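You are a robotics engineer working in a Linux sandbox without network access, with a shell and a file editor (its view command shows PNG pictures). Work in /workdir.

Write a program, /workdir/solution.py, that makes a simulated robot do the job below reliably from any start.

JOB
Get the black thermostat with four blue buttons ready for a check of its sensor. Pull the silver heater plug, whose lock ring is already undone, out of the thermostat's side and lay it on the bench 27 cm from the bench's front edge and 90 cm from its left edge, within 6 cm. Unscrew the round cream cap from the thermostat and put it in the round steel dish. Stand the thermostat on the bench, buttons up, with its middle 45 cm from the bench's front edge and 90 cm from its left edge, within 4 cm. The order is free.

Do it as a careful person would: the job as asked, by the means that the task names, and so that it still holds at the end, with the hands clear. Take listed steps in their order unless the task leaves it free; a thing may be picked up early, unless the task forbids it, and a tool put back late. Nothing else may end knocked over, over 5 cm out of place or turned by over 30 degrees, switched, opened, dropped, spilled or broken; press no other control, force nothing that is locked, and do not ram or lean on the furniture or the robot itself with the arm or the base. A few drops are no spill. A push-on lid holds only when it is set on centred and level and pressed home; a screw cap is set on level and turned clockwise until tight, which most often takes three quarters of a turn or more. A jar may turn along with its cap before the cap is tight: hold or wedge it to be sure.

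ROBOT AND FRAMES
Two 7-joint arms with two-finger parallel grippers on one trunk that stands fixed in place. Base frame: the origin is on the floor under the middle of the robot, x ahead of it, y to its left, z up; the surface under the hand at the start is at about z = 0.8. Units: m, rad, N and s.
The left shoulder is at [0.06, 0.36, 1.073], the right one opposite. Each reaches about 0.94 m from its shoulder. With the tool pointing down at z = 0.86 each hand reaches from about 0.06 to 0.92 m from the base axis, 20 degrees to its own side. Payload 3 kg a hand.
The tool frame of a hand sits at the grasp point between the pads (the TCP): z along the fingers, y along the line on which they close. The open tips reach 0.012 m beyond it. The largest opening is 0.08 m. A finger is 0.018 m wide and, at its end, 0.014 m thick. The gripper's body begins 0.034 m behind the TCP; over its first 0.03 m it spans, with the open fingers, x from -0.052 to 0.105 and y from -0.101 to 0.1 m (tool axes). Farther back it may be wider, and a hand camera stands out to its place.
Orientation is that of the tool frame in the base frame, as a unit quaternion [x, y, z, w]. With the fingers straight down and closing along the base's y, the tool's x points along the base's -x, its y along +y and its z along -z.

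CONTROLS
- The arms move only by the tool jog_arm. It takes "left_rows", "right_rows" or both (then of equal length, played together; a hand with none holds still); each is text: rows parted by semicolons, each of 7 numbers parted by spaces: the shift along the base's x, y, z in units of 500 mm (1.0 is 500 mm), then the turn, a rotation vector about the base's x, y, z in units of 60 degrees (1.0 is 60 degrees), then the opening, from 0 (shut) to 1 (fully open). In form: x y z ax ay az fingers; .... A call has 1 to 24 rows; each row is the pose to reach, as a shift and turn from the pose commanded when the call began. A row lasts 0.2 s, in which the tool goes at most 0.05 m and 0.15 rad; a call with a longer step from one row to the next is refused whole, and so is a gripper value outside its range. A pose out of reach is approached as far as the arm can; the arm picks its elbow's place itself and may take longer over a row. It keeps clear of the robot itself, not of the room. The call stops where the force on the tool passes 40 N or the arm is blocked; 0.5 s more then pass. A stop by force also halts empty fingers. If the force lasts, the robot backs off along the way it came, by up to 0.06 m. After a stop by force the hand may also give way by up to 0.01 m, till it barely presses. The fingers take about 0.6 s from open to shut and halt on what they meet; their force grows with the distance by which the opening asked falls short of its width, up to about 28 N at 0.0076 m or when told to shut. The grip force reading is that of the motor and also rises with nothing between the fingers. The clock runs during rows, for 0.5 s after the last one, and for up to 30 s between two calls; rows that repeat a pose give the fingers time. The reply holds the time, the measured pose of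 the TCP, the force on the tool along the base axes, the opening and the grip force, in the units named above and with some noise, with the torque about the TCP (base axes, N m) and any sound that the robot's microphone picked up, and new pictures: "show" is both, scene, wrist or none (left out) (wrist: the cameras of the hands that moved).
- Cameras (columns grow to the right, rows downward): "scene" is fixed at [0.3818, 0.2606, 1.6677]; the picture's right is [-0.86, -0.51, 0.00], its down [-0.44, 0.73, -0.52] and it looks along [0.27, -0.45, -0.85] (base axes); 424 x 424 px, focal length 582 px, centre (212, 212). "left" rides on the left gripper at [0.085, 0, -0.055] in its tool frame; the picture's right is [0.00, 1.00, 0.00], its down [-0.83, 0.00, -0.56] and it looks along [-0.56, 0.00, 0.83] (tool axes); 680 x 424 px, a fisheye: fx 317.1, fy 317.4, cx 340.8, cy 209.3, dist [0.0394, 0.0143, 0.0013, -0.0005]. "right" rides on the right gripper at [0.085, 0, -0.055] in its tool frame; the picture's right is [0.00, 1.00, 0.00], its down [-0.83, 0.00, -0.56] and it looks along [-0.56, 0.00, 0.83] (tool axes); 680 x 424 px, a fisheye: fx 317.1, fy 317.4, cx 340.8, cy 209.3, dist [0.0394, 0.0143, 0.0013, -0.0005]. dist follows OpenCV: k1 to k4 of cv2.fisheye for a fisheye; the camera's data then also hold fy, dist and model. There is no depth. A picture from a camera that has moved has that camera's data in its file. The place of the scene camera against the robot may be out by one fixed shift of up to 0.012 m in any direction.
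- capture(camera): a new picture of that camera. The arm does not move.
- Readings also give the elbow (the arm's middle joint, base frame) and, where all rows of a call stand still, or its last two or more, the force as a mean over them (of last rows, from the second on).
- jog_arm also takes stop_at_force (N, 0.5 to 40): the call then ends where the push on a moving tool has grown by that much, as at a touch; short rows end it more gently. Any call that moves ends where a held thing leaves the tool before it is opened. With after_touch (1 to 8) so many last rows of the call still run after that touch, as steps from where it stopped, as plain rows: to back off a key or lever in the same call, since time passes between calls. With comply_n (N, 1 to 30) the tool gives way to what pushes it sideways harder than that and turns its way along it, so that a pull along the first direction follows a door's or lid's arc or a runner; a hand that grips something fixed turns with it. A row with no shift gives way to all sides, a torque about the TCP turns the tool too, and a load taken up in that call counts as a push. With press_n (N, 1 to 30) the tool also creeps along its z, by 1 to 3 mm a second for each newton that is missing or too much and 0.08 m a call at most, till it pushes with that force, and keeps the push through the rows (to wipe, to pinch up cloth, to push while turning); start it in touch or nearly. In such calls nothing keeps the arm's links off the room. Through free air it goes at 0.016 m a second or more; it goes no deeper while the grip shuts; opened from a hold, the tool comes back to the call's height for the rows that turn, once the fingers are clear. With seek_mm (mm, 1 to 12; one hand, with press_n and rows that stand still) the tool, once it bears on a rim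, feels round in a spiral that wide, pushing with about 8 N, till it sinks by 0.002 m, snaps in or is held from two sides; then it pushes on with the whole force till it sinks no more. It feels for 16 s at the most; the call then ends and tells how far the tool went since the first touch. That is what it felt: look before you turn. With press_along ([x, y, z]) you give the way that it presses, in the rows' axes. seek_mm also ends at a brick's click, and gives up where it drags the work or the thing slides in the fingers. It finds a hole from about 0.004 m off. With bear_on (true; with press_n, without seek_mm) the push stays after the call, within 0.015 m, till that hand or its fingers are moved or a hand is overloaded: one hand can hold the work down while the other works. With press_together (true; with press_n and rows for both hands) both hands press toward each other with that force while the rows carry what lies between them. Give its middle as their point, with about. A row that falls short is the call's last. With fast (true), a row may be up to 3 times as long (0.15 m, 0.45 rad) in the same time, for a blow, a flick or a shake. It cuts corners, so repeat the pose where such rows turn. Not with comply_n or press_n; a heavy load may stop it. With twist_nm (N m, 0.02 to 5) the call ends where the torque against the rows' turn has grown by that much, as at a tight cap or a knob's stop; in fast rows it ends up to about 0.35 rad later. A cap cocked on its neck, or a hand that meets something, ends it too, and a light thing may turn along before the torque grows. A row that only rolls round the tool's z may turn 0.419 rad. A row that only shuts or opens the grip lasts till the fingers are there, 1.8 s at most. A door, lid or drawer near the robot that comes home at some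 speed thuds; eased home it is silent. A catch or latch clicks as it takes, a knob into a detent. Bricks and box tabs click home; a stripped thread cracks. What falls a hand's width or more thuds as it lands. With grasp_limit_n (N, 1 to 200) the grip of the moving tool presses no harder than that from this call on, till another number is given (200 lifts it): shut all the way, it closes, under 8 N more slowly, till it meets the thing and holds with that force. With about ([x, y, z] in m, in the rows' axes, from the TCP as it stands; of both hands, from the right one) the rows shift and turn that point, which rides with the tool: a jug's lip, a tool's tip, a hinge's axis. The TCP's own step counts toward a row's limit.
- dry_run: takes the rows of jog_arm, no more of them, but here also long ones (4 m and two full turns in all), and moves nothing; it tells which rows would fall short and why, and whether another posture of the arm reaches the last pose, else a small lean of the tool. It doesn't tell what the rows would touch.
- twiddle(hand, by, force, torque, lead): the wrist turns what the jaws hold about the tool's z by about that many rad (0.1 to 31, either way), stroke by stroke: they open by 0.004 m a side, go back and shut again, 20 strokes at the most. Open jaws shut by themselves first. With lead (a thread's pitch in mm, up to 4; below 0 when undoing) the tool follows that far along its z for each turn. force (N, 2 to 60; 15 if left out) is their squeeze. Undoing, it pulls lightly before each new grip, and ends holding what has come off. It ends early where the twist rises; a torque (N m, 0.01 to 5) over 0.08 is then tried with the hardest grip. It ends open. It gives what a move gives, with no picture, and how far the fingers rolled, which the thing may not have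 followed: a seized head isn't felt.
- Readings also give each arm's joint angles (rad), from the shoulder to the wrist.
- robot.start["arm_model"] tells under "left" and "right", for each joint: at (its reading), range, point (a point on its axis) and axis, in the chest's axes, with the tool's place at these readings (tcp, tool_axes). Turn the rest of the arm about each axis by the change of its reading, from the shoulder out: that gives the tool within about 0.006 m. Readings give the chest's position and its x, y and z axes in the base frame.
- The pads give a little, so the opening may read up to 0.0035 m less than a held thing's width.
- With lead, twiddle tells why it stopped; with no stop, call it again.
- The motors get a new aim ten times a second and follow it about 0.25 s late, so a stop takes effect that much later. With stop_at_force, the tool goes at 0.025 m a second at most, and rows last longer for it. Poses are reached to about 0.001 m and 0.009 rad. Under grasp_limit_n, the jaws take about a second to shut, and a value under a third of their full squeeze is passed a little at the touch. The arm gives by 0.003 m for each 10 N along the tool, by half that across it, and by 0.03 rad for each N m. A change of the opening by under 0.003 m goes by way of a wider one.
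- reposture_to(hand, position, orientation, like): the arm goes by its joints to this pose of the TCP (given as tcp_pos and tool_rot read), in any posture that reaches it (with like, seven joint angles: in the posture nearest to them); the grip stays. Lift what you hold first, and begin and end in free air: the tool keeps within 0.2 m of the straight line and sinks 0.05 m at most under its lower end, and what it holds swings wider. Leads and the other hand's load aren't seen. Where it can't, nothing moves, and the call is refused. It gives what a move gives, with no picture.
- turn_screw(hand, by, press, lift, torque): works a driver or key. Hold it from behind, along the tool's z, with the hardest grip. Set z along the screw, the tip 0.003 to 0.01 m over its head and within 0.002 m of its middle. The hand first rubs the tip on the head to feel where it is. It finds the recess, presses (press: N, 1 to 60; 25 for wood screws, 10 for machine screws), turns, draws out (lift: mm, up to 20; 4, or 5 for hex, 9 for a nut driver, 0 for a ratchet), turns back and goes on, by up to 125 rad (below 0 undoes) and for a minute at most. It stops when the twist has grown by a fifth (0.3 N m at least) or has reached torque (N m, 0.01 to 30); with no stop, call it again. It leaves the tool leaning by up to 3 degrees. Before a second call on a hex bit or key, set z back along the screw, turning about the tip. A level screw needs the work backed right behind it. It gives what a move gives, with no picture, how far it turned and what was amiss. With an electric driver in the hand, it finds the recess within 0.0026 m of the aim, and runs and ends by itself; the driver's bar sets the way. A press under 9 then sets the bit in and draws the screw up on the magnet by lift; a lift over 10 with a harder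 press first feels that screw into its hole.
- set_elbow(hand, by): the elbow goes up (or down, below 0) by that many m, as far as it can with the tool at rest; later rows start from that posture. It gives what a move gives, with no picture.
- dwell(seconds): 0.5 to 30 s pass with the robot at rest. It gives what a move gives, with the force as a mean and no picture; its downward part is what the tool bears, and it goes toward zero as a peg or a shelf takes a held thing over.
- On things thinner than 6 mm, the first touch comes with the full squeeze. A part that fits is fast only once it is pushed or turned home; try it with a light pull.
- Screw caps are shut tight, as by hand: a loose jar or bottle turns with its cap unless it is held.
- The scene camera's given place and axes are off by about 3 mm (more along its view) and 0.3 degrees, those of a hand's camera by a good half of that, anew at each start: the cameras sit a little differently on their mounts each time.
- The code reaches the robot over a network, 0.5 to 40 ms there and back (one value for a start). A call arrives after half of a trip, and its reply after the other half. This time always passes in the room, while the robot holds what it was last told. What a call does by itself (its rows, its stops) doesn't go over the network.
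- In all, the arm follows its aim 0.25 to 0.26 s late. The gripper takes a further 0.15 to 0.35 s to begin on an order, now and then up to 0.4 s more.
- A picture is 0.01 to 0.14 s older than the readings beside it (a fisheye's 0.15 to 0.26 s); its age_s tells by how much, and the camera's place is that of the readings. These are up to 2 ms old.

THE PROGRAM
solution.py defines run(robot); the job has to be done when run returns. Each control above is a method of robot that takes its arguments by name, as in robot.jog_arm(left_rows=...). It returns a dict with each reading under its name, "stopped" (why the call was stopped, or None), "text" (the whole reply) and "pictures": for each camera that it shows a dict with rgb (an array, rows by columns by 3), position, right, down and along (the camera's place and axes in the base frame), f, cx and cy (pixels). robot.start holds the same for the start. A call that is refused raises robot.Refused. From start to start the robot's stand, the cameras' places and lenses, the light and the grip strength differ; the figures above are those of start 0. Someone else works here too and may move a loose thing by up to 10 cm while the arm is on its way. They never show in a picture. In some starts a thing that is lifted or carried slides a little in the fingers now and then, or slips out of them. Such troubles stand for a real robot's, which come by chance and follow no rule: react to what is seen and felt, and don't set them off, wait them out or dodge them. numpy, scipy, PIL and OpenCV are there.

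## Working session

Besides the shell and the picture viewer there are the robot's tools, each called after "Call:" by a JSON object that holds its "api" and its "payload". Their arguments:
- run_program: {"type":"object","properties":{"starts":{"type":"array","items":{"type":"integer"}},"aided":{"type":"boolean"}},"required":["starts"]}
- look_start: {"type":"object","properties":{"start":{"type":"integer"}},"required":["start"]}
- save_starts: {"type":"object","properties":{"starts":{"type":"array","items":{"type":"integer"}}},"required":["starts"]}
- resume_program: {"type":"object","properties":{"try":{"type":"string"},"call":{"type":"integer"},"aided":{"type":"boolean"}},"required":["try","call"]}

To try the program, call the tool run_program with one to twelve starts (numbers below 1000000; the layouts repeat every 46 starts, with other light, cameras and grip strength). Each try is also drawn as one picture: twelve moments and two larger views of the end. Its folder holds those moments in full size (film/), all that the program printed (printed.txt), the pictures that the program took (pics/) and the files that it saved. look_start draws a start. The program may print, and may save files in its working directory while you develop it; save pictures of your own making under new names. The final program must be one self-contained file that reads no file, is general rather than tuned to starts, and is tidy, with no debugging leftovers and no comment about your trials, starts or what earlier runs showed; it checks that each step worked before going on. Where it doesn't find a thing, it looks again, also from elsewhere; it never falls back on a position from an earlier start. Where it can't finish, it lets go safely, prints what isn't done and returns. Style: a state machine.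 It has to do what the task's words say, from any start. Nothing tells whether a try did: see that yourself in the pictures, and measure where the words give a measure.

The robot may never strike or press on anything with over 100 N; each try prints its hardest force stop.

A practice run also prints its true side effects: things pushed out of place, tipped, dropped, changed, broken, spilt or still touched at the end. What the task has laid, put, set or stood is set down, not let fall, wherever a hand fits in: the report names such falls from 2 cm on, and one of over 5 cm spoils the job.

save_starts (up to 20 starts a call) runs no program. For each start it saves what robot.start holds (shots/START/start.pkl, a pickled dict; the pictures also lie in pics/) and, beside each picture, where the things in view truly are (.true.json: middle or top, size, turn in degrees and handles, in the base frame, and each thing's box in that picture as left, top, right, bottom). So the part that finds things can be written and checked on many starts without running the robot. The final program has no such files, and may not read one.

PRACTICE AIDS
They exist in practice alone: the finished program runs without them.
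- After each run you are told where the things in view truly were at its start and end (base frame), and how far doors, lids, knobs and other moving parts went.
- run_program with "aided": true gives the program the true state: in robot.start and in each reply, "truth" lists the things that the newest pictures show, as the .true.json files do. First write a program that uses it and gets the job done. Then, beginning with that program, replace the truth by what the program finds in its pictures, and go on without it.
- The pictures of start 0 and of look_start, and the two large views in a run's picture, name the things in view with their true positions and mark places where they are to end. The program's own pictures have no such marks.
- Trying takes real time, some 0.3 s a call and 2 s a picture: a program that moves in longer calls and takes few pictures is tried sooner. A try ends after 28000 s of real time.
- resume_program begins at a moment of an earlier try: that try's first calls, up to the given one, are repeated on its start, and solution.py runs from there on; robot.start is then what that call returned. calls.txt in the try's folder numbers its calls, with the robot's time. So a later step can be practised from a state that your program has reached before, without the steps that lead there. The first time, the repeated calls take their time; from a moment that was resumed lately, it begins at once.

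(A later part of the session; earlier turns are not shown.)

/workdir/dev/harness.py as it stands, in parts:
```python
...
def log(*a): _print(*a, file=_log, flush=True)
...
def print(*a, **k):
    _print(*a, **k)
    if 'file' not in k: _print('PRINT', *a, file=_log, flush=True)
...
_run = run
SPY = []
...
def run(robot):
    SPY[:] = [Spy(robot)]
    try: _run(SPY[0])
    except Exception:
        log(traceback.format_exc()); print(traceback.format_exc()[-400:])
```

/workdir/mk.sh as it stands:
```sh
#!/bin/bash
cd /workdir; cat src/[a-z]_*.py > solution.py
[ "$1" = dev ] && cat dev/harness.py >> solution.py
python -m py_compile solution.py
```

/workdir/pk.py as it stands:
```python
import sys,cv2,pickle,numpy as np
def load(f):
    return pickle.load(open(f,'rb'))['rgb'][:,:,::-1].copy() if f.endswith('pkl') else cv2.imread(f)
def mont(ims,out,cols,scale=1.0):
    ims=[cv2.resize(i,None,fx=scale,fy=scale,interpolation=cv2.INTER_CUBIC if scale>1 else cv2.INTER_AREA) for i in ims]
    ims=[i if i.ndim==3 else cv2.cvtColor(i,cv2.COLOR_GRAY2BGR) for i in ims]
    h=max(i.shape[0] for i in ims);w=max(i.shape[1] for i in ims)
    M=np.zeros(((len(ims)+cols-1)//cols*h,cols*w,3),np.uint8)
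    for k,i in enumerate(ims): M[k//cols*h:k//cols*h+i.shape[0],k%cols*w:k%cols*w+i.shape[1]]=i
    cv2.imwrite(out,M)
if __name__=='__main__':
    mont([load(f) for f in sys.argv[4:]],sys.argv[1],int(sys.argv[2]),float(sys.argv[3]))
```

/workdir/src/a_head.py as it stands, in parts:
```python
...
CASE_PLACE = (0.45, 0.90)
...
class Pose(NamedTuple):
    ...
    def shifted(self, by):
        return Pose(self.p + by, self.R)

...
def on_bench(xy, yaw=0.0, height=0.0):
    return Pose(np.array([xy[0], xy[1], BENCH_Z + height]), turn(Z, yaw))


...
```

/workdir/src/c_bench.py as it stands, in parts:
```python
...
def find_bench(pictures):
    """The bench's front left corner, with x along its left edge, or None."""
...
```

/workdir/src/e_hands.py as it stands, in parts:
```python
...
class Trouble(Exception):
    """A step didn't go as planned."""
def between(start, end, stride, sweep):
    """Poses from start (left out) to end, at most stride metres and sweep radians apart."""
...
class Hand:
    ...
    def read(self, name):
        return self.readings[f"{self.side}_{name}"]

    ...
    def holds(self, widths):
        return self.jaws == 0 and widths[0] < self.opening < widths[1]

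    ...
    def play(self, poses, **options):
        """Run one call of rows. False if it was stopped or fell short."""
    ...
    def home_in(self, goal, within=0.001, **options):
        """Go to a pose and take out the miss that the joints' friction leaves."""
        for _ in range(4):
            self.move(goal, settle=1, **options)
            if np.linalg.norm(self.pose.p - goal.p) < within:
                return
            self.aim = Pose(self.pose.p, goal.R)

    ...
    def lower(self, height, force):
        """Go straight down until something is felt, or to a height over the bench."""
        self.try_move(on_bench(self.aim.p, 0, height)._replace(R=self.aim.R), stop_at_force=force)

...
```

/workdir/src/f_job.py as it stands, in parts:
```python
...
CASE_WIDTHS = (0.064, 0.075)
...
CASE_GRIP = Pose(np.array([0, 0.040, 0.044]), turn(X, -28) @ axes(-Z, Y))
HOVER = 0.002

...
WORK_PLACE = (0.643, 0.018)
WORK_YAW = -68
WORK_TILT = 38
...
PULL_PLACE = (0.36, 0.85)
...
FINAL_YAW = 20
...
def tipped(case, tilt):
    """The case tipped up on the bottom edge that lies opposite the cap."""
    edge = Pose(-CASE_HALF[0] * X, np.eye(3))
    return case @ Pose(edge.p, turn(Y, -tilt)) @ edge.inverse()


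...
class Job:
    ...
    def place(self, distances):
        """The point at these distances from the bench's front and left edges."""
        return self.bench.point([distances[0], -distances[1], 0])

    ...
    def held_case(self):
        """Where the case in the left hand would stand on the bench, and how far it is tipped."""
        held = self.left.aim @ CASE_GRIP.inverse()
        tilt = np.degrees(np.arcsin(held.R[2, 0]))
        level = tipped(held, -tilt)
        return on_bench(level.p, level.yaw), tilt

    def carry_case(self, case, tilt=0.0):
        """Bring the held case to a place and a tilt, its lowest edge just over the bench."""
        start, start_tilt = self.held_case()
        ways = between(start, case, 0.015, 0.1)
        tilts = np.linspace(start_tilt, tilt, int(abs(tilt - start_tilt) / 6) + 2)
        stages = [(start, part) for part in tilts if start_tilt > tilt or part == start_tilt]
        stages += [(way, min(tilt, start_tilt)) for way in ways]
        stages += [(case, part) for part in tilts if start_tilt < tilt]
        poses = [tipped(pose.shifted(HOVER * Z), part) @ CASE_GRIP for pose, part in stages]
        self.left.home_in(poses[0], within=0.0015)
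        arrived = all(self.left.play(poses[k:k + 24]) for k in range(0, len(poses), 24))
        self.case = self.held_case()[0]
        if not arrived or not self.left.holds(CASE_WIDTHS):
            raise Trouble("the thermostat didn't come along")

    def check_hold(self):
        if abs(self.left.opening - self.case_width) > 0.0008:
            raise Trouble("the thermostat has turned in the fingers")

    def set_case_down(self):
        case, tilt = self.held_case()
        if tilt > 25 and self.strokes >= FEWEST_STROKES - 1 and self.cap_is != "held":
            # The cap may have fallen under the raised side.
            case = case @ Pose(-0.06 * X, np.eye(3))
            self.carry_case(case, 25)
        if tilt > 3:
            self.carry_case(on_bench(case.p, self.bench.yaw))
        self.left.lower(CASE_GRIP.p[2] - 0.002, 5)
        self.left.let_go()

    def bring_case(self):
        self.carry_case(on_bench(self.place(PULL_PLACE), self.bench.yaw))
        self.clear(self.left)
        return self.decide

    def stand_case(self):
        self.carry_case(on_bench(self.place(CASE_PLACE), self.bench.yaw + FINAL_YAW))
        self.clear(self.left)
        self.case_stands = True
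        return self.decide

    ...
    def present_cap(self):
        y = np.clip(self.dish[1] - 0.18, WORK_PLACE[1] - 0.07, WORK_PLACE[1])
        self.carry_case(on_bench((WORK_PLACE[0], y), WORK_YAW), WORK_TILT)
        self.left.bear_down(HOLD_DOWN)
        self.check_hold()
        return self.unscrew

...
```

View /workdir/runs/035_start0/film.png

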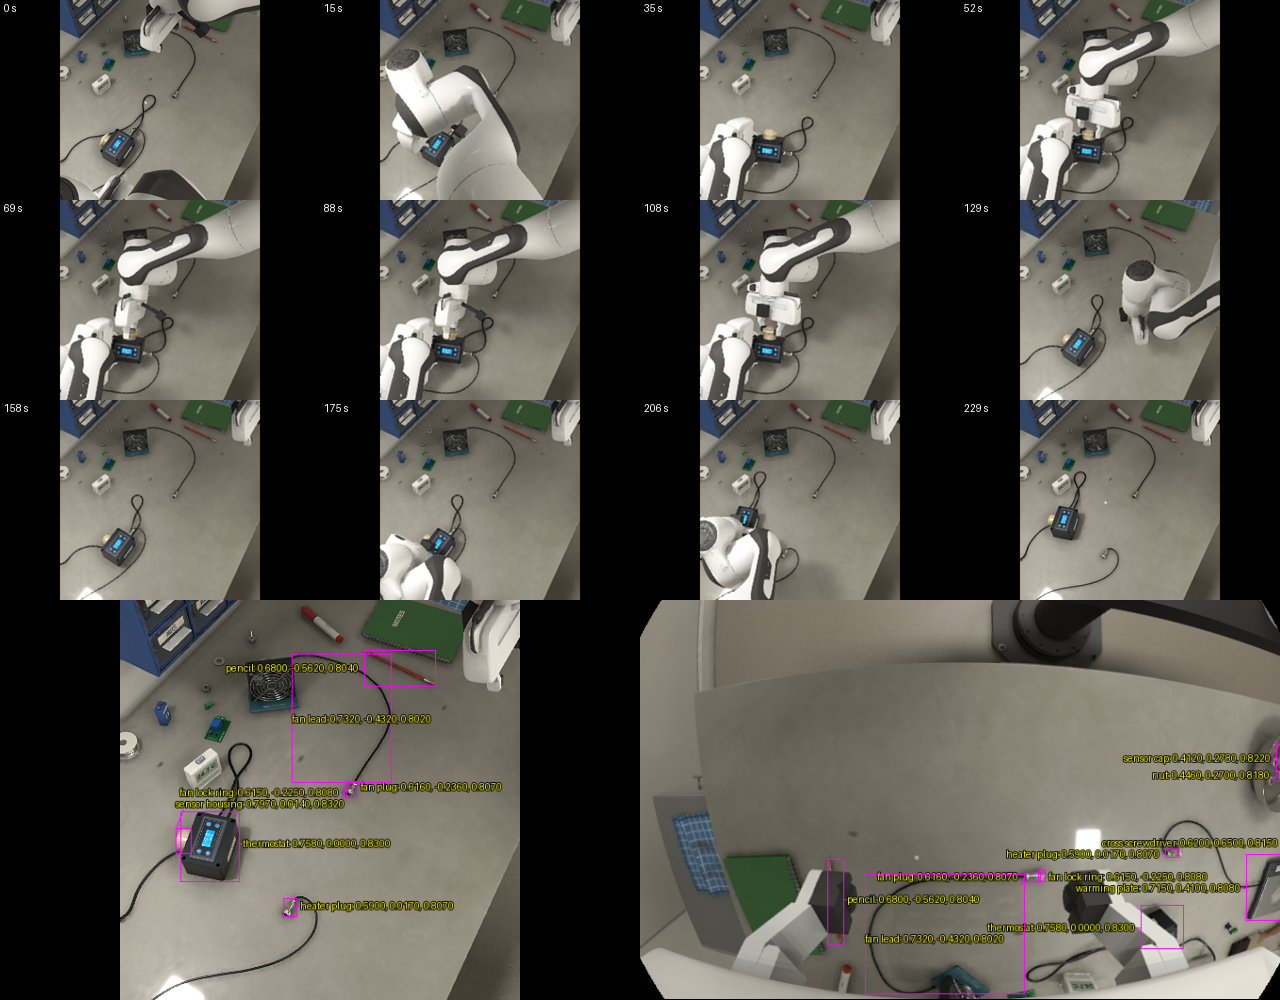

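```bash
cd /workdir && python pk.py v/a.png 2 1.0 runs/035_start0/p139*.pkl runs/035_start0/p097*.pkl runs/035_start0/p083*.pkl runs/035_start0/p086*.pkl; grep "^  \." runs/035_start0/log.txt | sed -n '16,24p;52,200p' | cut -c1-130
```

```text
  .25 39.9 unscrew r p=[0.6961, -0.1025, 0.9678] F=[0.6, 0.5, 0.2] o=0.0692,0.06
  .26 41.5 unscrew r p=[0.6713, -0.0436, 0.9196] F=[0.25, 0.11, -0.18] o=0.0692,0.06
  .28 43.5 unscrew r p=[0.671, -0.0454, 0.9196] F=[0.27, -0.29, 0.04] o=0.0692,0.06
  .30 44.5 unscrew r p=[0.6583, -0.0146, 0.8897] F=[-0.1, 0.2, 0.7] o=0.0692,0.06
  .31 46.0 unscrew r p=[0.6508, 0.0016, 0.8781] F=[-0.3, 0.2, 0.1] o=0.0692,0.06
  .32 47.7 unscrew r p=[0.6504, 0.0015, 0.8782] F=[0.04, -0.03, 0.0] o=0.0692,0.0456
  .33 51.5 unscrew r p=[0.6519, 0.0013, 0.8783] F=[0.63, -0.84, -0.07] o=0.0692,0.0452
  .34 53.4 unscrew r p=[0.6515, 0.0012, 0.8786] F=[0.04, -0.28, -1.49] o=0.0692,0.0592
  .35 55.0 unscrew r p=[0.6508, 0.0017, 0.8783] F=[-0.2, 0.3, 0.6] o=0.0692,0.0592
  .63 101.2 unscrew r p=[0.6512, 0.0014, 0.8786] F=[-0.3, -0.1, 0.0] o=0.0692,0.06
  .64 102.8 unscrew r p=[0.6509, 0.0012, 0.8787] F=[0.28, 0.2, -0.05] o=0.0692,0.0455
  .65 104.7 unscrew r p=[0.6509, 0.0014, 0.8788] F=[1.72, -1.57, -0.15] o=0.0692,0.0455
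  .66 108.4 unscrew/rock_off r p=[0.6534, -0.004, 0.8847] F=[0.02, 0.2, -0.69] o=0.0692,0.0455
  .67 109.6 unscrew r p=[0.6665, -0.0349, 0.9097] F=[-0.6, 1.0, -0.2] o=0.0692,0.0455
  .68 112.1 unscrew r p=[0.6234, -0.1325, 0.9099] F=[0.4, 0.2, -0.6] o=0.0692,0.0455
  .69 113.2 unscrew r p=[0.5543, -0.1203, 0.8415] F=[-0.7, 0.6, -0.1] o=0.0692,0.0455
  .70 114.1 bring_case/carry_case l p=[0.6669, 0.0647, 0.8554] F=[1.4, -0.7, 3.0] o=0.0692,0.0455
  .71 115.0 bring_case/carry_case l p=[0.6668, 0.0643, 0.8557] F=[-0.4, -0.4, 0.8] o=0.0692,0.0455
  .72 116.7 bring_case/carry_case l p=[0.6686, 0.0668, 0.8588] F=[0.9, -0.5, -2.8] o=0.0692,0.0455
  .73 117.6 bring_case/carry_case l p=[0.6685, 0.0639, 0.8569] F=[-0.5, 0.2, -2.6] o=0.0692,0.0455
  .74 122.1 bring_case/carry_case l p=[0.6707, 0.0871, 0.8468] F=[0.4, -1.1, 2.7] o=0.0692,0.0455
  .75 123.1 bring_case/clear/set_case_down l p=[0.6709, 0.0876, 0.8466] F=[0.2, 1.1, 0.3] o=0.0692,0.0455
  .76 124.0 bring_case/clear/set_case_down l p=[0.6702, 0.0866, 0.8465] F=[0.23, 0.34, 0.17] o=0.0801,0.0455
  .77 125.1 bring_case/clear l p=[0.6722, 0.1384, 0.942] F=[0.2, 0.4, -0.4] o=0.0801,0.0455
  .78 126.0 bring_case/clear l p=[0.6715, 0.1388, 0.9896] F=[0.3, -0.2, -0.8] o=0.0801,0.0455
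  .79 129.4 bring_case/clear l p=[0.4477, 0.5838, 1.1211] F=[0.3, -0.5, 0.9] o=0.0801,0.0455
  .80 130.1 put_cap/look_into_dish r p=[0.5534, -0.1187, 0.8727] F=[0.1, 0.5, -1.0] o=0.0801,0.0455
  .82 133.9 put_cap/look_into_dish r p=[0.4756, 0.2115, 0.8742] F=[0.16, 0.47, 0.03] o=0.0801,0.0455
  .85 135.8 put_cap r p=[0.4251, 0.2752, 0.8718] F=[-0.08, 0.4, -0.13] o=0.0801,0.0455
  .87 137.2 put_cap r p=[0.4251, 0.2752, 0.8717] F=[-0.07, -0.01, 0.1] o=0.0801,0.0457
  .88 138.1 put_cap r p=[0.4179, 0.2778, 0.8468] F=[-0.2, 0.0, -0.7] o=0.0801,0.0457
  .89 139.0 put_cap r p=[0.4163, 0.2777, 0.8452] F=[0.4, -0.4, -0.9] o=0.0801,0.0457
  .90 139.9 put_cap r p=[0.4151, 0.2758, 0.8451] F=[-0.2, -0.4, -1.0] o=0.0801,0.0457
  .91 141.6 put_cap r p=[0.4156, 0.2752, 0.8312] F=[-0.1, 0.0, 1.5] o=0.0801,0.0459
  .92 143.4 put_cap r p=[0.4149, 0.2749, 0.8303] F=[0.16, 0.04, 0.62] o=0.0801,0.0524
  .93 144.3 put_cap r p=[0.4139, 0.2749, 0.8776] F=[0.2, 0.7, 0.1] o=0.0801,0.0524
  .94 148.3 check_cap r p=[0.4138, 0.2749, 0.8775] F=[-0.05, 0.06, 0.09] o=0.0801,0.0
  .96 152.6 check_cap r p=[0.4295, 0.2383, 0.9217] F=[-0.04, -0.24, 0.42] o=0.0801,0.0799
  .98 153.9 check_cap r p=[0.438, 0.2543, 1.0308] F=[-0.7, 0.2, -1.2] o=0.0801,0.0799
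  .99 157.6 check_cap r p=[0.448, -0.3495, 1.119] F=[-0.2, 0.7, 0.2] o=0.0801,0.0799
  .103 162.1 grip_case/measure_case l p=[0.654, 0.0409, 0.9684] F=[0.43, -0.46, -0.17] o=0.0801,0.0799
  .105 166.0 grip_case/measure_case l p=[0.6685, 0.055, 0.9692] F=[-0.18, -0.14, 0.06] o=0.0801,0.0799
  .107 168.3 grip_case l p=[0.6689, 0.1, 0.9199] F=[0.34, 0.05, -0.13] o=0.0801,0.0799
  .109 169.6 grip_case l p=[0.6676, 0.1031, 0.869] F=[-0.7, -0.2, 0.3] o=0.0801,0.0799
  .110 170.5 grip_case l p=[0.6701, 0.1026, 0.871] F=[0.3, -0.4, 0.1] o=0.0801,0.0799
  .111 172.4 grip_case l p=[0.6711, 0.0899, 0.845] F=[0.7, -0.2, 0.2] o=0.0801,0.0799
  .112 173.3 grip_case l p=[0.669, 0.0889, 0.8441] F=[0.3, 0.1, -0.5] o=0.0801,0.0799
  .113 174.9 grip_case l p=[0.6691, 0.089, 0.8441] F=[-0.2, -0.25, 0.04] o=0.0697,0.0799
  .114 178.3 pull_plug r p=[0.6582, -0.0546, 0.9765] F=[-0.1, 0.2, 0.3] o=0.0697,0.035
  .115 179.8 pull_plug r p=[0.6605, -0.0256, 0.8618] F=[0.2, 0.0, 0.1] o=0.0697,0.0318
  .116 181.7 pull_plug r p=[0.6605, -0.0165, 0.8335] F=[0.8, -0.8, 0.3] o=0.0697,0.0318
  .117 182.6 pull_plug r p=[0.6604, -0.0194, 0.8334] F=[-0.5, 0.5, -0.2] o=0.0697,0.0318
  .118 183.5 pull_plug r p=[0.6594, -0.0183, 0.8335] F=[0.1, -0.4, 0.7] o=0.0697,0.0318
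  .119 184.4 pull_plug r p=[0.6595, -0.0183, 0.8345] F=[0.3, -0.5, 1.1] o=0.0697,0.0318
  .120 185.6 pull_plug r p=[0.6599, -0.0184, 0.8345] F=[0.84, 0.0, -0.2] o=0.0697,0.0126
  .121 188.1 pull_plug r p=[0.6589, -0.0459, 0.8345] F=[0.18, 0.31, -0.19] o=0.0697,0.0126
  .122 189.2 pull_plug r p=[0.5862, -0.0508, 0.8292] F=[0.8, 0.9, 0.8] o=0.0697,0.0126
  .123 191.1 pull_plug r p=[0.5901, -0.0512, 0.8285] F=[-0.7, -0.3, -0.2] o=0.0697,0.0126
  .124 192.2 lay_plug r p=[0.5806, -0.0029, 0.8285] F=[0.3, -0.2, -1.1] o=0.0697,0.0126
  .125 193.8 lay_plug r p=[0.5807, -0.0014, 0.8142] F=[-0.9, 0.8, 0.4] o=0.0697,0.0126
  .126 195.0 lay_plug r p=[0.5807, -0.0014, 0.8143] F=[-0.16, 0.07, -0.02] o=0.0698,0.0307
  .127 196.1 lay_plug r p=[0.5565, -0.0217, 0.9186] F=[0.1, 1.0, -0.1] o=0.0698,0.0307
  .128 197.0 lay_plug r p=[0.5591, -0.0223, 0.99] F=[-0.4, 0.9, -0.2] o=0.0698,0.0307
  .129 199.6 lay_plug r p=[0.4504, -0.3497, 1.122] F=[0.1, 1.0, 0.0] o=0.0698,0.0802
  .130 200.5 stand_case/carry_case l p=[0.6691, 0.0883, 0.8454] F=[-0.2, 0.7, -1.0] o=0.0698,0.0802
  .131 203.8 stand_case/carry_case l p=[0.745, 0.0359, 0.8466] F=[-0.9, -0.3, 2.5] o=0.0698,0.0802
  .132 204.8 stand_case/clear/set_case_down l p=[0.7451, 0.0367, 0.8464] F=[-0.4, 1.2, 0.1] o=0.0697,0.0802
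  .133 205.7 stand_case/clear/set_case_down l p=[0.7451, 0.0365, 0.8465] F=[0.03, 0.02, 0.06] o=0.0802,0.0802
  .134 207.5 stand_case/clear l p=[0.7288, 0.0839, 0.945] F=[-0.2, -0.3, -0.1] o=0.0802,0.0802
  .135 208.5 stand_case/clear l p=[0.728, 0.0843, 0.9922] F=[1.0, -0.1, -0.1] o=0.0802,0.0802
  .136 212.0 stand_case/clear l p=[0.4536, 0.5788, 1.12] F=[0.6, -0.6, 0.2] o=0.0802,0.0802
  .138 215.3 check_plug r p=[0.5698, -0.0095, 0.9243] F=[0.07, 0.55, 0.03] o=0.0802,0.0802
  .140 216.6 check_plug r p=[0.585, 0.0016, 1.0326] F=[0.7, 0.3, 0.5] o=0.0802,0.0802
  .141 219.1 check_plug r p=[0.4488, -0.3496, 1.1178] F=[0.0, 0.7, 0.6] o=0.0802,0.0802
  .145 224.0 check_case/spot_case l p=[0.7073, 0.0241, 0.9086] F=[0.39, -0.36, 0.14] o=0.0802,0.0802
  .147 225.5 check_case l p=[0.6834, 0.0377, 1.015] F=[-0.5, 0.2, -0.4] o=0.0802,0.0802
  .148 229.2 check_case l p=[0.4502, 0.5797, 1.1207] F=[0.8, -0.3, 0.7] o=0.0802,0.0802
```

View /workdir/v/a.png

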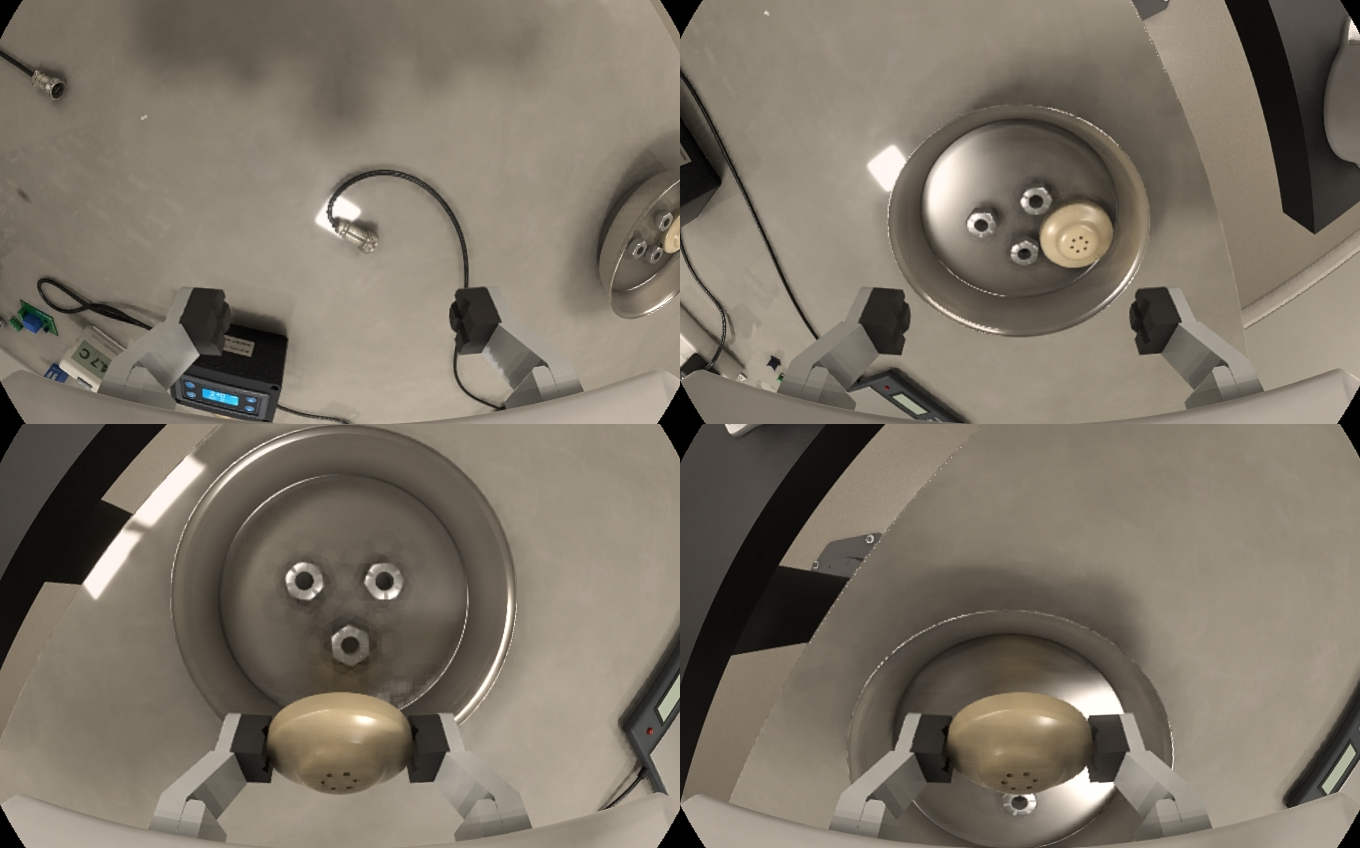

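```bash
cd /workdir && python - <<'EOF'
from PIL import Image
import glob
fs=sorted(glob.glob('runs/035_start0/film/*.png')); print(fs)
ims=[Image.open(fs[i]).convert('RGB') for i in (0,2,6,7,8,11)]
print(ims[0].size)
W=Image.new('RGB',(3*440,2*440))
for k,im in enumerate(ims):
    s=im.size[0]/424
    W.paste(im.crop((0,int(170*s),int(254*s),int(424*s))).resize((440,440),Image.LANCZOS),((k%3)*440,(k//3)*440))
W.save('v/a.png')
EOF
```

```text
['runs/035_start0/film/00_0s.png', 'runs/035_start0/film/01_15s.png', 'runs/035_start0/film/02_35s.png', 'runs/035_start0/film/03_52s.png', 'runs/035_start0/film/04_69s.png', 'runs/035_start0/film/05_88s.png', 'runs/035_start0/film/06_108s.png', 'runs/035_start0/film/07_129s.png', 'runs/035_start0/film/08_158s.png', 'runs/035_start0/film/09_175s.png', 'runs/035_start0/film/10_206s.png', 'runs/035_start0/film/11_229s.png']
(640, 400)
```

View /workdir/v/a.png

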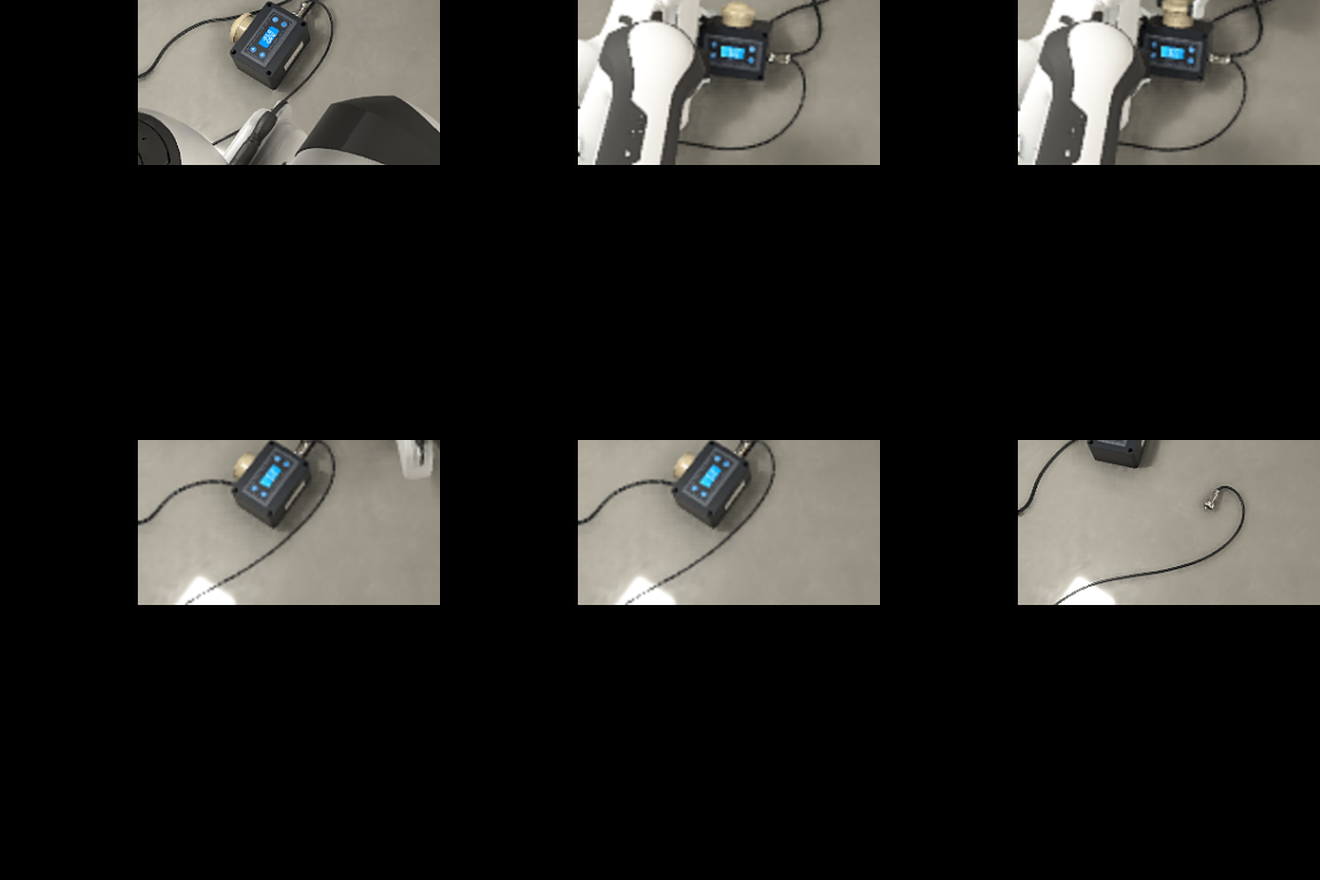

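```bash
cd /workdir && cat > ed.py <<'EOF'
def sub(p, pairs):
    s=open(p).read()
    for a,b in pairs:
        assert s.count(a)==1,(s.count(a),a)
        s=s.replace(a,b)
    open(p,'w').write(s)
EOF
python - <<'EOF'
from ed import sub
s=open('src/f_job.py').read()
a=s.index('    def carry_case(self'); b=s.index('    def check_hold')
s=s[:a]+'''    def carry_case(self, *stops):
        """Bring the held case through places and tilts, its lowest edge just over the bench."""
        stages = [self.held_case()]
        for case, tilt in stops:
            start, start_tilt = stages[-1]
            stages += [(way, start_tilt) for way in between(start, case, 0.015, 0.1)]
            parts = np.linspace(start_tilt, tilt, int(abs(tilt - start_tilt) / 6) + 2)
            stages += [(case, part) for part in parts[1:]]
        poses = [tipped(case.shifted(HOVER * Z), tilt) @ CASE_GRIP for case, tilt in stages]
        self.left.home_in(poses[0])
        arrived = all(self.left.play(poses[k:k + 24]) for k in range(1, len(poses), 24))
        self.case = self.held_case()[0]
        if not arrived or not self.left.holds(CASE_WIDTHS):
            raise Trouble("the thermostat didn't come along")

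    def level_case(self):
        """Draw a tipped case back from whatever has got under it, and set it level and square."""
        case, tilt = self.held_case()
        if tilt > 3:
            back = case.shifted(-0.05 * case.R[:, 0])
            self.carry_case((back, 0), (on_bench(back.p, self.bench.yaw), 0))

'''+s[b:]
a=s.index('    def set_case_down(self'); b=s.index('        self.left.lower(CASE_GRIP')
s=s[:a]+'''    def set_case_down(self):
        self.level_case()
'''+s[b:]
open('src/f_job.py','w').write(s)
sub('src/f_job.py',[
('HOVER = 0.002','HOVER = 0.001'),
('''        self.carry_case(on_bench(self.place(PULL_PLACE), self.bench.yaw))
''','''        self.level_case()
        self.carry_case((on_bench(self.place(PULL_PLACE), self.bench.yaw), 0))
'''),
('self.carry_case(on_bench(self.place(CASE_PLACE), self.bench.yaw + FINAL_YAW))','self.carry_case((on_bench(self.place(CASE_PLACE), self.bench.yaw + FINAL_YAW), 0))'),
('self.carry_case(on_bench((WORK_PLACE[0], y), WORK_YAW), WORK_TILT)','self.carry_case((on_bench((WORK_PLACE[0], y), WORK_YAW), WORK_TILT))'),
])
s=open('dev/harness.py').read()
s=s.replace('''    try: _run(SPY[0])
''','''    try:
        _run(SPY[0])
        t = SPY[0].truth
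        log('END', *[(n[-6:], t[n]['centre'], t[n]['tilt']) for n in ('thermostat', 'heater plug', 'sensor cap') if n in t])
''')
open('dev/harness.py','w').write(s)
EOF
cat > lg.sh <<'EOF'
#!/bin/bash
# lg.sh RUNPREFIX [all]: short log
for d in /workdir/runs/$1*; do echo "== $d"
if [ "$2" = all ]; then grep -v "^  \." $d/log.txt | cut -c1-150
else grep -v "^  \.\|TRUE\|changed by as much\|heard: pop" $d/log.txt | grep -Ev "err \[ ?-?[0-5]\.( +-?[0-5]\.)+\]|find_bench.* \[" | cut -c1-170; fi; done
EOF
./mk.sh dev
```

```text
(no output)
```

Call:
{"api": "run_program", "payload": {"starts": [1,2,3,4], "aided": true}}

```text
start 1: the program ran to its end; ended at 259 s after 169 calls; force stops 0; side effects: none; picture: runs/036_start1/film.png
truly, at the start (base frame, m): heater plug middle [0.714, -0.063, 0.832], turned 104.0 degrees; sensor housing middle [0.762, 0.001, 0.829], slid to 0.0 (shut 0.0, open 0.0); thermostat middle [0.72, 0.0, 0.828], turned -90.0 degrees; nut middle [0.498, 0.218, 0.818], turned -70.0 degrees; nut middle [0.472, 0.192, 0.818], turned -90.0 degrees; nut middle [0.508, 0.186, 0.818], turned -40.0 degrees; steel parts dish middle [0.49, 0.2, 0.821], turned -90.0 degrees; fan lock ring middle [0.665, -0.275, 0.808], turned to 360.0 degrees (shut 0.0, open 360.0); fan plug middle [0.666, -0.286, 0.807], turned 11.0 degrees; heater lock ring middle [0.714, -0.052, 0.832], turned to 360.0 degrees (shut 0.0, open 360.0); heater lead middle [0.695, 0.072, 0.805]; supply lead middle [0.779, -0.059, 0.807]; sensor cap middle [0.775, 0.001, 0.829], turned -90.0 degrees; fan lead middle [0.782, -0.482, 0.802]; unit button middle [0.915, -0.17, 0.858], slid to -0.0 (shut 0.0, open 0.002); warming plate middle [0.765, 0.36,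 0.808], turned -90.0 degrees
truly, at the end (base frame, m): heater plug middle [0.642, -0.045, 0.807], turned 176.0 degrees; sensor housing middle [0.848, -0.037, 0.829], slid to 0.0 (shut 0.0, open 0.0); thermostat middle [0.809, -0.053, 0.828], turned -69.0 degrees; work bench top [0.75, 0.0, 0.8], turned -90.0 degrees; cross screwdriver middle [0.67, 0.6, 0.815], turned -78.0 degrees; fan plug middle [0.666, -0.286, 0.807], turned 11.0 degrees; fan lock ring middle [0.665, -0.275, 0.808], turned to 360.0 degrees (shut 0.0, open 360.0)
truly, parts that move: sensor housing slides from 0 (shut) to 0 (open) mm: 0 at the start, 0 to 0 on the way, 0 at the end; fan lock ring turns from 0 (shut) to 360 (open) degrees: 360 at the start, 360 to 360 on the way, 360 at the end; heater lock ring turns from 0 (shut) to 360 (open) degrees: 360 at the start, 360 to 360 on the way, 360 at the end; unit button slides from 0 (shut) to 2 (open) mm: -0 at the start, -0 to -0 on the way, -0 at the end; down arrow button slides from 0 (shut) to 1 (open) mm: -0 at the start, -0 to -0 on the way, -0 at the end; power button slides from 0 (shut) to 1 (open) mm: -0 at the start, -0 to -0 on the way, -0 at the end; up arrow button slides from 0 (shut) to 1 (open) mm: -0 at the start, -0 to -0 on the way, -0 at the end; settings button slides from 0 (shut) to 1 (open) mm: -0 at the start, -0 to -0 on the way, -0 at the end
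put_cap: the right hand didn't get there: stopped in row 14 (right hand): the held thing left the tool
put_cap: the right hand didn't get there: stopped in row 6 (right hand): the held thing left the tool
Done: the cap is in the dish; the plug and the thermostat are at their places.

start 2: the program ran to its end; ended at 215 s after 146 calls; force stops 0; side effects: none; picture: runs/036_start2/film.png
truly, at the start (base frame, m): heater plug middle [0.714, 0.037, 0.832], turned 104.0 degrees; sensor housing middle [0.762, 0.101, 0.829], slid to 0.0 (shut 0.0, open 0.0); thermostat middle [0.72, 0.1, 0.828], turned -90.0 degrees; nut middle [0.498, 0.318, 0.818], turned -70.0 degrees; nut middle [0.508, 0.286, 0.818], turned -40.0 degrees; steel parts dish middle [0.49, 0.3, 0.821], turned -90.0 degrees; nut middle [0.472, 0.292, 0.818], turned -90.0 degrees; fan lock ring middle [0.665, -0.175, 0.808], turned to 360.0 degrees (shut 0.0, open 360.0); fan plug middle [0.666, -0.186, 0.807], turned 11.0 degrees; heater lead middle [0.695, 0.172, 0.805]; heater lock ring middle [0.714, 0.048, 0.832], turned to 360.0 degrees (shut 0.0, open 360.0); unit button middle [0.915, -0.07, 0.858], slid to -0.0 (shut 0.0, open 0.002); warming plate middle [0.765, 0.46, 0.808], turned -90.0 degrees; fan rotor middle [0.914, -0.299, 0.856], turned to -0.0 degrees (shut 0.0, open 360.0); nut middle [1.026, -0.137, 1.016], turned -7.0 degrees; washer middle [1.026, -0.234, 1.013], turned -7.0 degrees
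truly, at the end (base frame, m): heater plug middle [0.637, 0.056, 0.808], turned -177.0 degrees; sensor housing middle [0.845, 0.06, 0.829], slid to 0.0 (shut 0.0, open 0.0); thermostat middle [0.806, 0.045, 0.828], turned -70.0 degrees; work bench top [0.75, 0.1, 0.8], turned -90.0 degrees; sensor cap middle [0.461, 0.323, 0.822], turned -69.0 degrees; nut middle [0.498, 0.318, 0.818], turned -70.0 degrees; fan plug middle [0.666, -0.186, 0.807], turned 11.0 degrees; fan lock ring middle [0.665, -0.175, 0.808], turned to 360.0 degrees (shut 0.0, open 360.0); steel parts dish middle [0.49, 0.3, 0.821], turned -90.0 degrees; nut middle [0.472, 0.292, 0.818], turned -90.0 degrees; nut middle [0.508, 0.286, 0.818], turned -40.0 degrees; pencil middle [0.73, -0.512, 0.804], turned -4.0 degrees
truly, parts that move: sensor housing slides from 0 (shut) to 0 (open) mm: 0 at the start, 0 to 0 on the way, 0 at the end; fan lock ring turns from 0 (shut) to 360 (open) degrees: 360 at the start, 360 to 360 on the way, 360 at the end; heater lock ring turns from 0 (shut) to 360 (open) degrees: 360 at the start, 360 to 360 on the way, 360 at the end; unit button slides from 0 (shut) to 2 (open) mm: -0 at the start, -0 to -0 on the way, -0 at the end; fan rotor turns from 0 (shut) to 360 (open) degrees: -0 at the start, -0 to -0 on the way, -0 at the end; socket switch turns from -12 (shut) to 12 (open) degrees: 12 at the start, 12 to 12 on the way, 12 at the end; down arrow button slides from 0 (shut) to 1 (open) mm: -0 at the start, -0 to -0 on the way, -0 at the end; up arrow button slides from 0 (shut) to 1 (open) mm: -0 at the start, -0 to -0 on the way, -0 at the end
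Done: the cap is in the dish; the plug and the thermostat are at their places.

start 3: the program ran to its end; ended at 230 s after 157 calls; force stops 0; side effects: none; picture: runs/036_start3/film.png
truly, at the start (base frame, m): heater plug middle [0.764, -0.013, 0.832], turned 104.0 degrees; sensor housing middle [0.812, 0.051, 0.829], slid to 0.0 (shut 0.0, open 0.0); thermostat middle [0.77, 0.05, 0.828], turned -90.0 degrees; fan lock ring middle [0.715, -0.225, 0.808], turned to 360.0 degrees (shut 0.0, open 360.0); nut middle [0.522, 0.242, 0.818], turned -90.0 degrees; nut middle [0.548, 0.268, 0.818], turned -70.0 degrees; fan plug middle [0.716, -0.236, 0.807], turned 11.0 degrees; steel parts dish middle [0.54, 0.25, 0.821], turned -90.0 degrees; nut middle [0.558, 0.236, 0.818], turned -40.0 degrees; heater lock ring middle [0.764, -0.002, 0.832], turned to 360.0 degrees (shut 0.0, open 360.0); supply lead middle [0.829, -0.009, 0.807]; fan lead middle [0.832, -0.432, 0.802]; unit button middle [0.965, -0.12, 0.858], slid to -0.0 (shut 0.0, open 0.002); heater lead middle [0.745, 0.122, 0.805]; fan rotor middle [0.964, -0.349, 0.856], turned to -0.0 degrees (shut 0.0, open 360.0); sensor cap middle [0.825, 0.051, 0.829], turned -90.0 degrees
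truly, at the end (base frame, m): heater plug middle [0.688, 0.018, 0.808], turned -173.0 degrees; sensor housing middle [0.9, 0.013, 0.829], slid to 0.0 (shut 0.0, open 0.0); thermostat middle [0.861, -0.002, 0.828], turned -70.0 degrees; work bench top [0.8, 0.05, 0.8], turned -90.0 degrees; cross screwdriver middle [0.72, 0.65, 0.815], turned -78.0 degrees; fan plug middle [0.716, -0.236, 0.807], turned 11.0 degrees; fan lock ring middle [0.715, -0.225, 0.808], turned to 360.0 degrees (shut 0.0, open 360.0); sensor cap middle [0.51, 0.276, 0.822], turned -64.0 degrees; nut middle [0.545, 0.268, 0.818], turned -68.0 degrees
truly, parts that move: sensor housing slides from 0 (shut) to 0 (open) mm: 0 at the start, 0 to 0 on the way, 0 at the end; fan lock ring turns from 0 (shut) to 360 (open) degrees: 360 at the start, 360 to 360 on the way, 360 at the end; heater lock ring turns from 0 (shut) to 360 (open) degrees: 360 at the start, 360 to 360 on the way, 360 at the end; unit button slides from 0 (shut) to 2 (open) mm: -0 at the start, -0 to -0 on the way, -0 at the end; fan rotor turns from 0 (shut) to 360 (open) degrees: -0 at the start, -0 to -0 on the way, -0 at the end; socket switch turns from -12 (shut) to 12 (open) degrees: 12 at the start, 12 to 12 on the way, 12 at the end; power button slides from 0 (shut) to 1 (open) mm: -0 at the start, -0 to -0 on the way, -0 at the end; down arrow button slides from 0 (shut) to 1 (open) mm: -0 at the start, -0 to -0 on the way, -0 at the end
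Done: the cap is in the dish; the plug and the thermostat are at their places.

start 4: the program ran to its end; ended at 221 s after 142 calls; force stops 0; side effects: none; picture: runs/036_start4/film.png
truly, at the start (base frame, m): heater plug middle [0.714, -0.013, 0.832], turned 104.0 degrees; sensor housing middle [0.762, 0.051, 0.829], slid to 0.0 (shut 0.0, open 0.0); thermostat middle [0.72, 0.05, 0.828], turned -90.0 degrees; fan lock ring middle [0.665, -0.225, 0.808], turned to 360.0 degrees (shut 0.0, open 360.0); fan plug middle [0.666, -0.236, 0.807], turned 11.0 degrees; nut middle [0.508, 0.236, 0.818], turned -40.0 degrees; nut middle [0.498, 0.268, 0.818], turned -70.0 degrees; nut middle [0.472, 0.242, 0.818], turned -90.0 degrees; steel parts dish middle [0.49, 0.25, 0.821], turned -90.0 degrees; heater lock ring middle [0.714, -0.002, 0.832], turned to 360.0 degrees (shut 0.0, open 360.0); heater lead middle [0.695, 0.122, 0.805]; sensor cap middle [0.775, 0.051, 0.829], turned -90.0 degrees; supply lead middle [0.779, -0.009, 0.807]; warming plate middle [0.765, 0.41, 0.808], turned -90.0 degrees; fan lead middle [0.782, -0.432, 0.802]; capacitor middle [0.85, 0.265, 0.807], turned -60.0 degrees
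truly, at the end (base frame, m): heater plug middle [0.633, 0.001, 0.807], turned 161.0 degrees; sensor housing middle [0.847, 0.012, 0.829], slid to 0.0 (shut 0.0, open 0.0); thermostat middle [0.808, -0.004, 0.828], turned -70.0 degrees; work bench top [0.75, 0.05, 0.8], turned -90.0 degrees; cross screwdriver middle [0.67, 0.65, 0.815], turned -78.0 degrees; fan plug middle [0.666, -0.236, 0.807], turned 11.0 degrees; fan lock ring middle [0.665, -0.225, 0.808], turned to 360.0 degrees (shut 0.0, open 360.0); sensor cap middle [0.465, 0.28, 0.822], turned -64.0 degrees; nut middle [0.498, 0.269, 0.818], turned -72.0 degrees
truly, parts that move: sensor housing slides from 0 (shut) to 0 (open) mm: 0 at the start, 0 to 0 on the way, 0 at the end; fan lock ring turns from 0 (shut) to 360 (open) degrees: 360 at the start, 360 to 360 on the way, 360 at the end; heater lock ring turns from 0 (shut) to 360 (open) degrees: 360 at the start, 360 to 360 on the way, 360 at the end; unit button slides from 0 (shut) to 2 (open) mm: -0 at the start, -0 to -0 on the way, -0 at the end; socket switch turns from -12 (shut) to 12 (open) degrees: 12 at the start, 12 to 12 on the way, 12 at the end; down arrow button slides from 0 (shut) to 1 (open) mm: -0 at the start, -0 to -0 on the way, -0 at the end; up arrow button slides from 0 (shut) to 1 (open) mm: -0 at the start, -0 to -0 on the way, -0 at the end; power button slides from 0 (shut) to 1 (open) mm: -0 at the start, -0 to -0 on the way, -0 at the end
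Done: the cap is in the dish; the plug and the thermostat are at their places.
```

```bash
cd /workdir && ./lg.sh 036
```

```text
== /workdir/runs/036_start1
   STOP 88 139.2 put_cap/look_into_dish stopped in row 14 (right hand): the held thing left the tool; the commanded pose is now the measured one
PRINT put_cap: the right hand didn't get there: stopped in row 14 (right hand): the held thing left the tool
   find_loose_cap p097_check_cap_right None  err 
   STOP 113 174.4 put_cap stopped in row 6 (right hand): the held thing left the tool; the commanded pose is now the measured one
PRINT put_cap: the right hand didn't get there: stopped in row 6 (right hand): the held thing left the tool
   find_plug p165_check_plug_right [ 0.6354 -0.0624  0.8065] 50.0 err [ -7. -17.]
PRINT Done: the cap is in the dish; the plug and the thermostat are at their places.
END ('mostat', [0.809, -0.053, 0.828], 0) ('r plug', [0.642, -0.045, 0.807], 92) ('or cap', [0.467, 0.229, 0.822], 0)
== /workdir/runs/036_start2
   find_dish p003_survey_left [0.485  0.2945 0.8   ]  err [-5. -6.]
   find_case p008_grip_case_scene [0.7145 0.1055 0.8   ] 0.0 err [-6.  6.]
   SHORT 100 check_cap
   find_case p106_grip_case_scene [0.711  0.1027 0.8   ] 0.6 err [-6.  6.]
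   find_plug p142_check_plug_right [0.6346 0.038  0.8065] 30.0 err [ -2. -18.]
PRINT Done: the cap is in the dish; the plug and the thermostat are at their places.
END ('mostat', [0.806, 0.045, 0.828], 0) ('r plug', [0.637, 0.056, 0.808], 92) ('or cap', [0.461, 0.323, 0.822], 0)
== /workdir/runs/036_start3
   SHORT 105 check_cap
   find_plug p150_check_plug_right None  err 
   find_plug p150_check_plug_right None  err 
PRINT Done: the cap is in the dish; the plug and the thermostat are at their places.
END ('mostat', [0.861, -0.002, 0.828], 0) ('r plug', [0.688, 0.018, 0.808], 92) ('or cap', [0.51, 0.276, 0.822], 0)
== /workdir/runs/036_start4
   find_case p017_grip_case_left [0.7185 0.0557 0.8   ] -0.2 err [-1.  6.]
   find_case p109_grip_case_left [0.7162 0.0512 0.8   ] -0.3 err [-2.  6.]
   find_plug p138_check_plug_right [ 0.6227 -0.0128  0.8065] 30.0 err [-10. -14.]
PRINT Done: the cap is in the dish; the plug and the thermostat are at their places.
END ('mostat', [0.808, -0.004, 0.828], 0) ('r plug', [0.633, 0.001, 0.807], 92) ('or cap', [0.465, 0.28, 0.822], 0)
```

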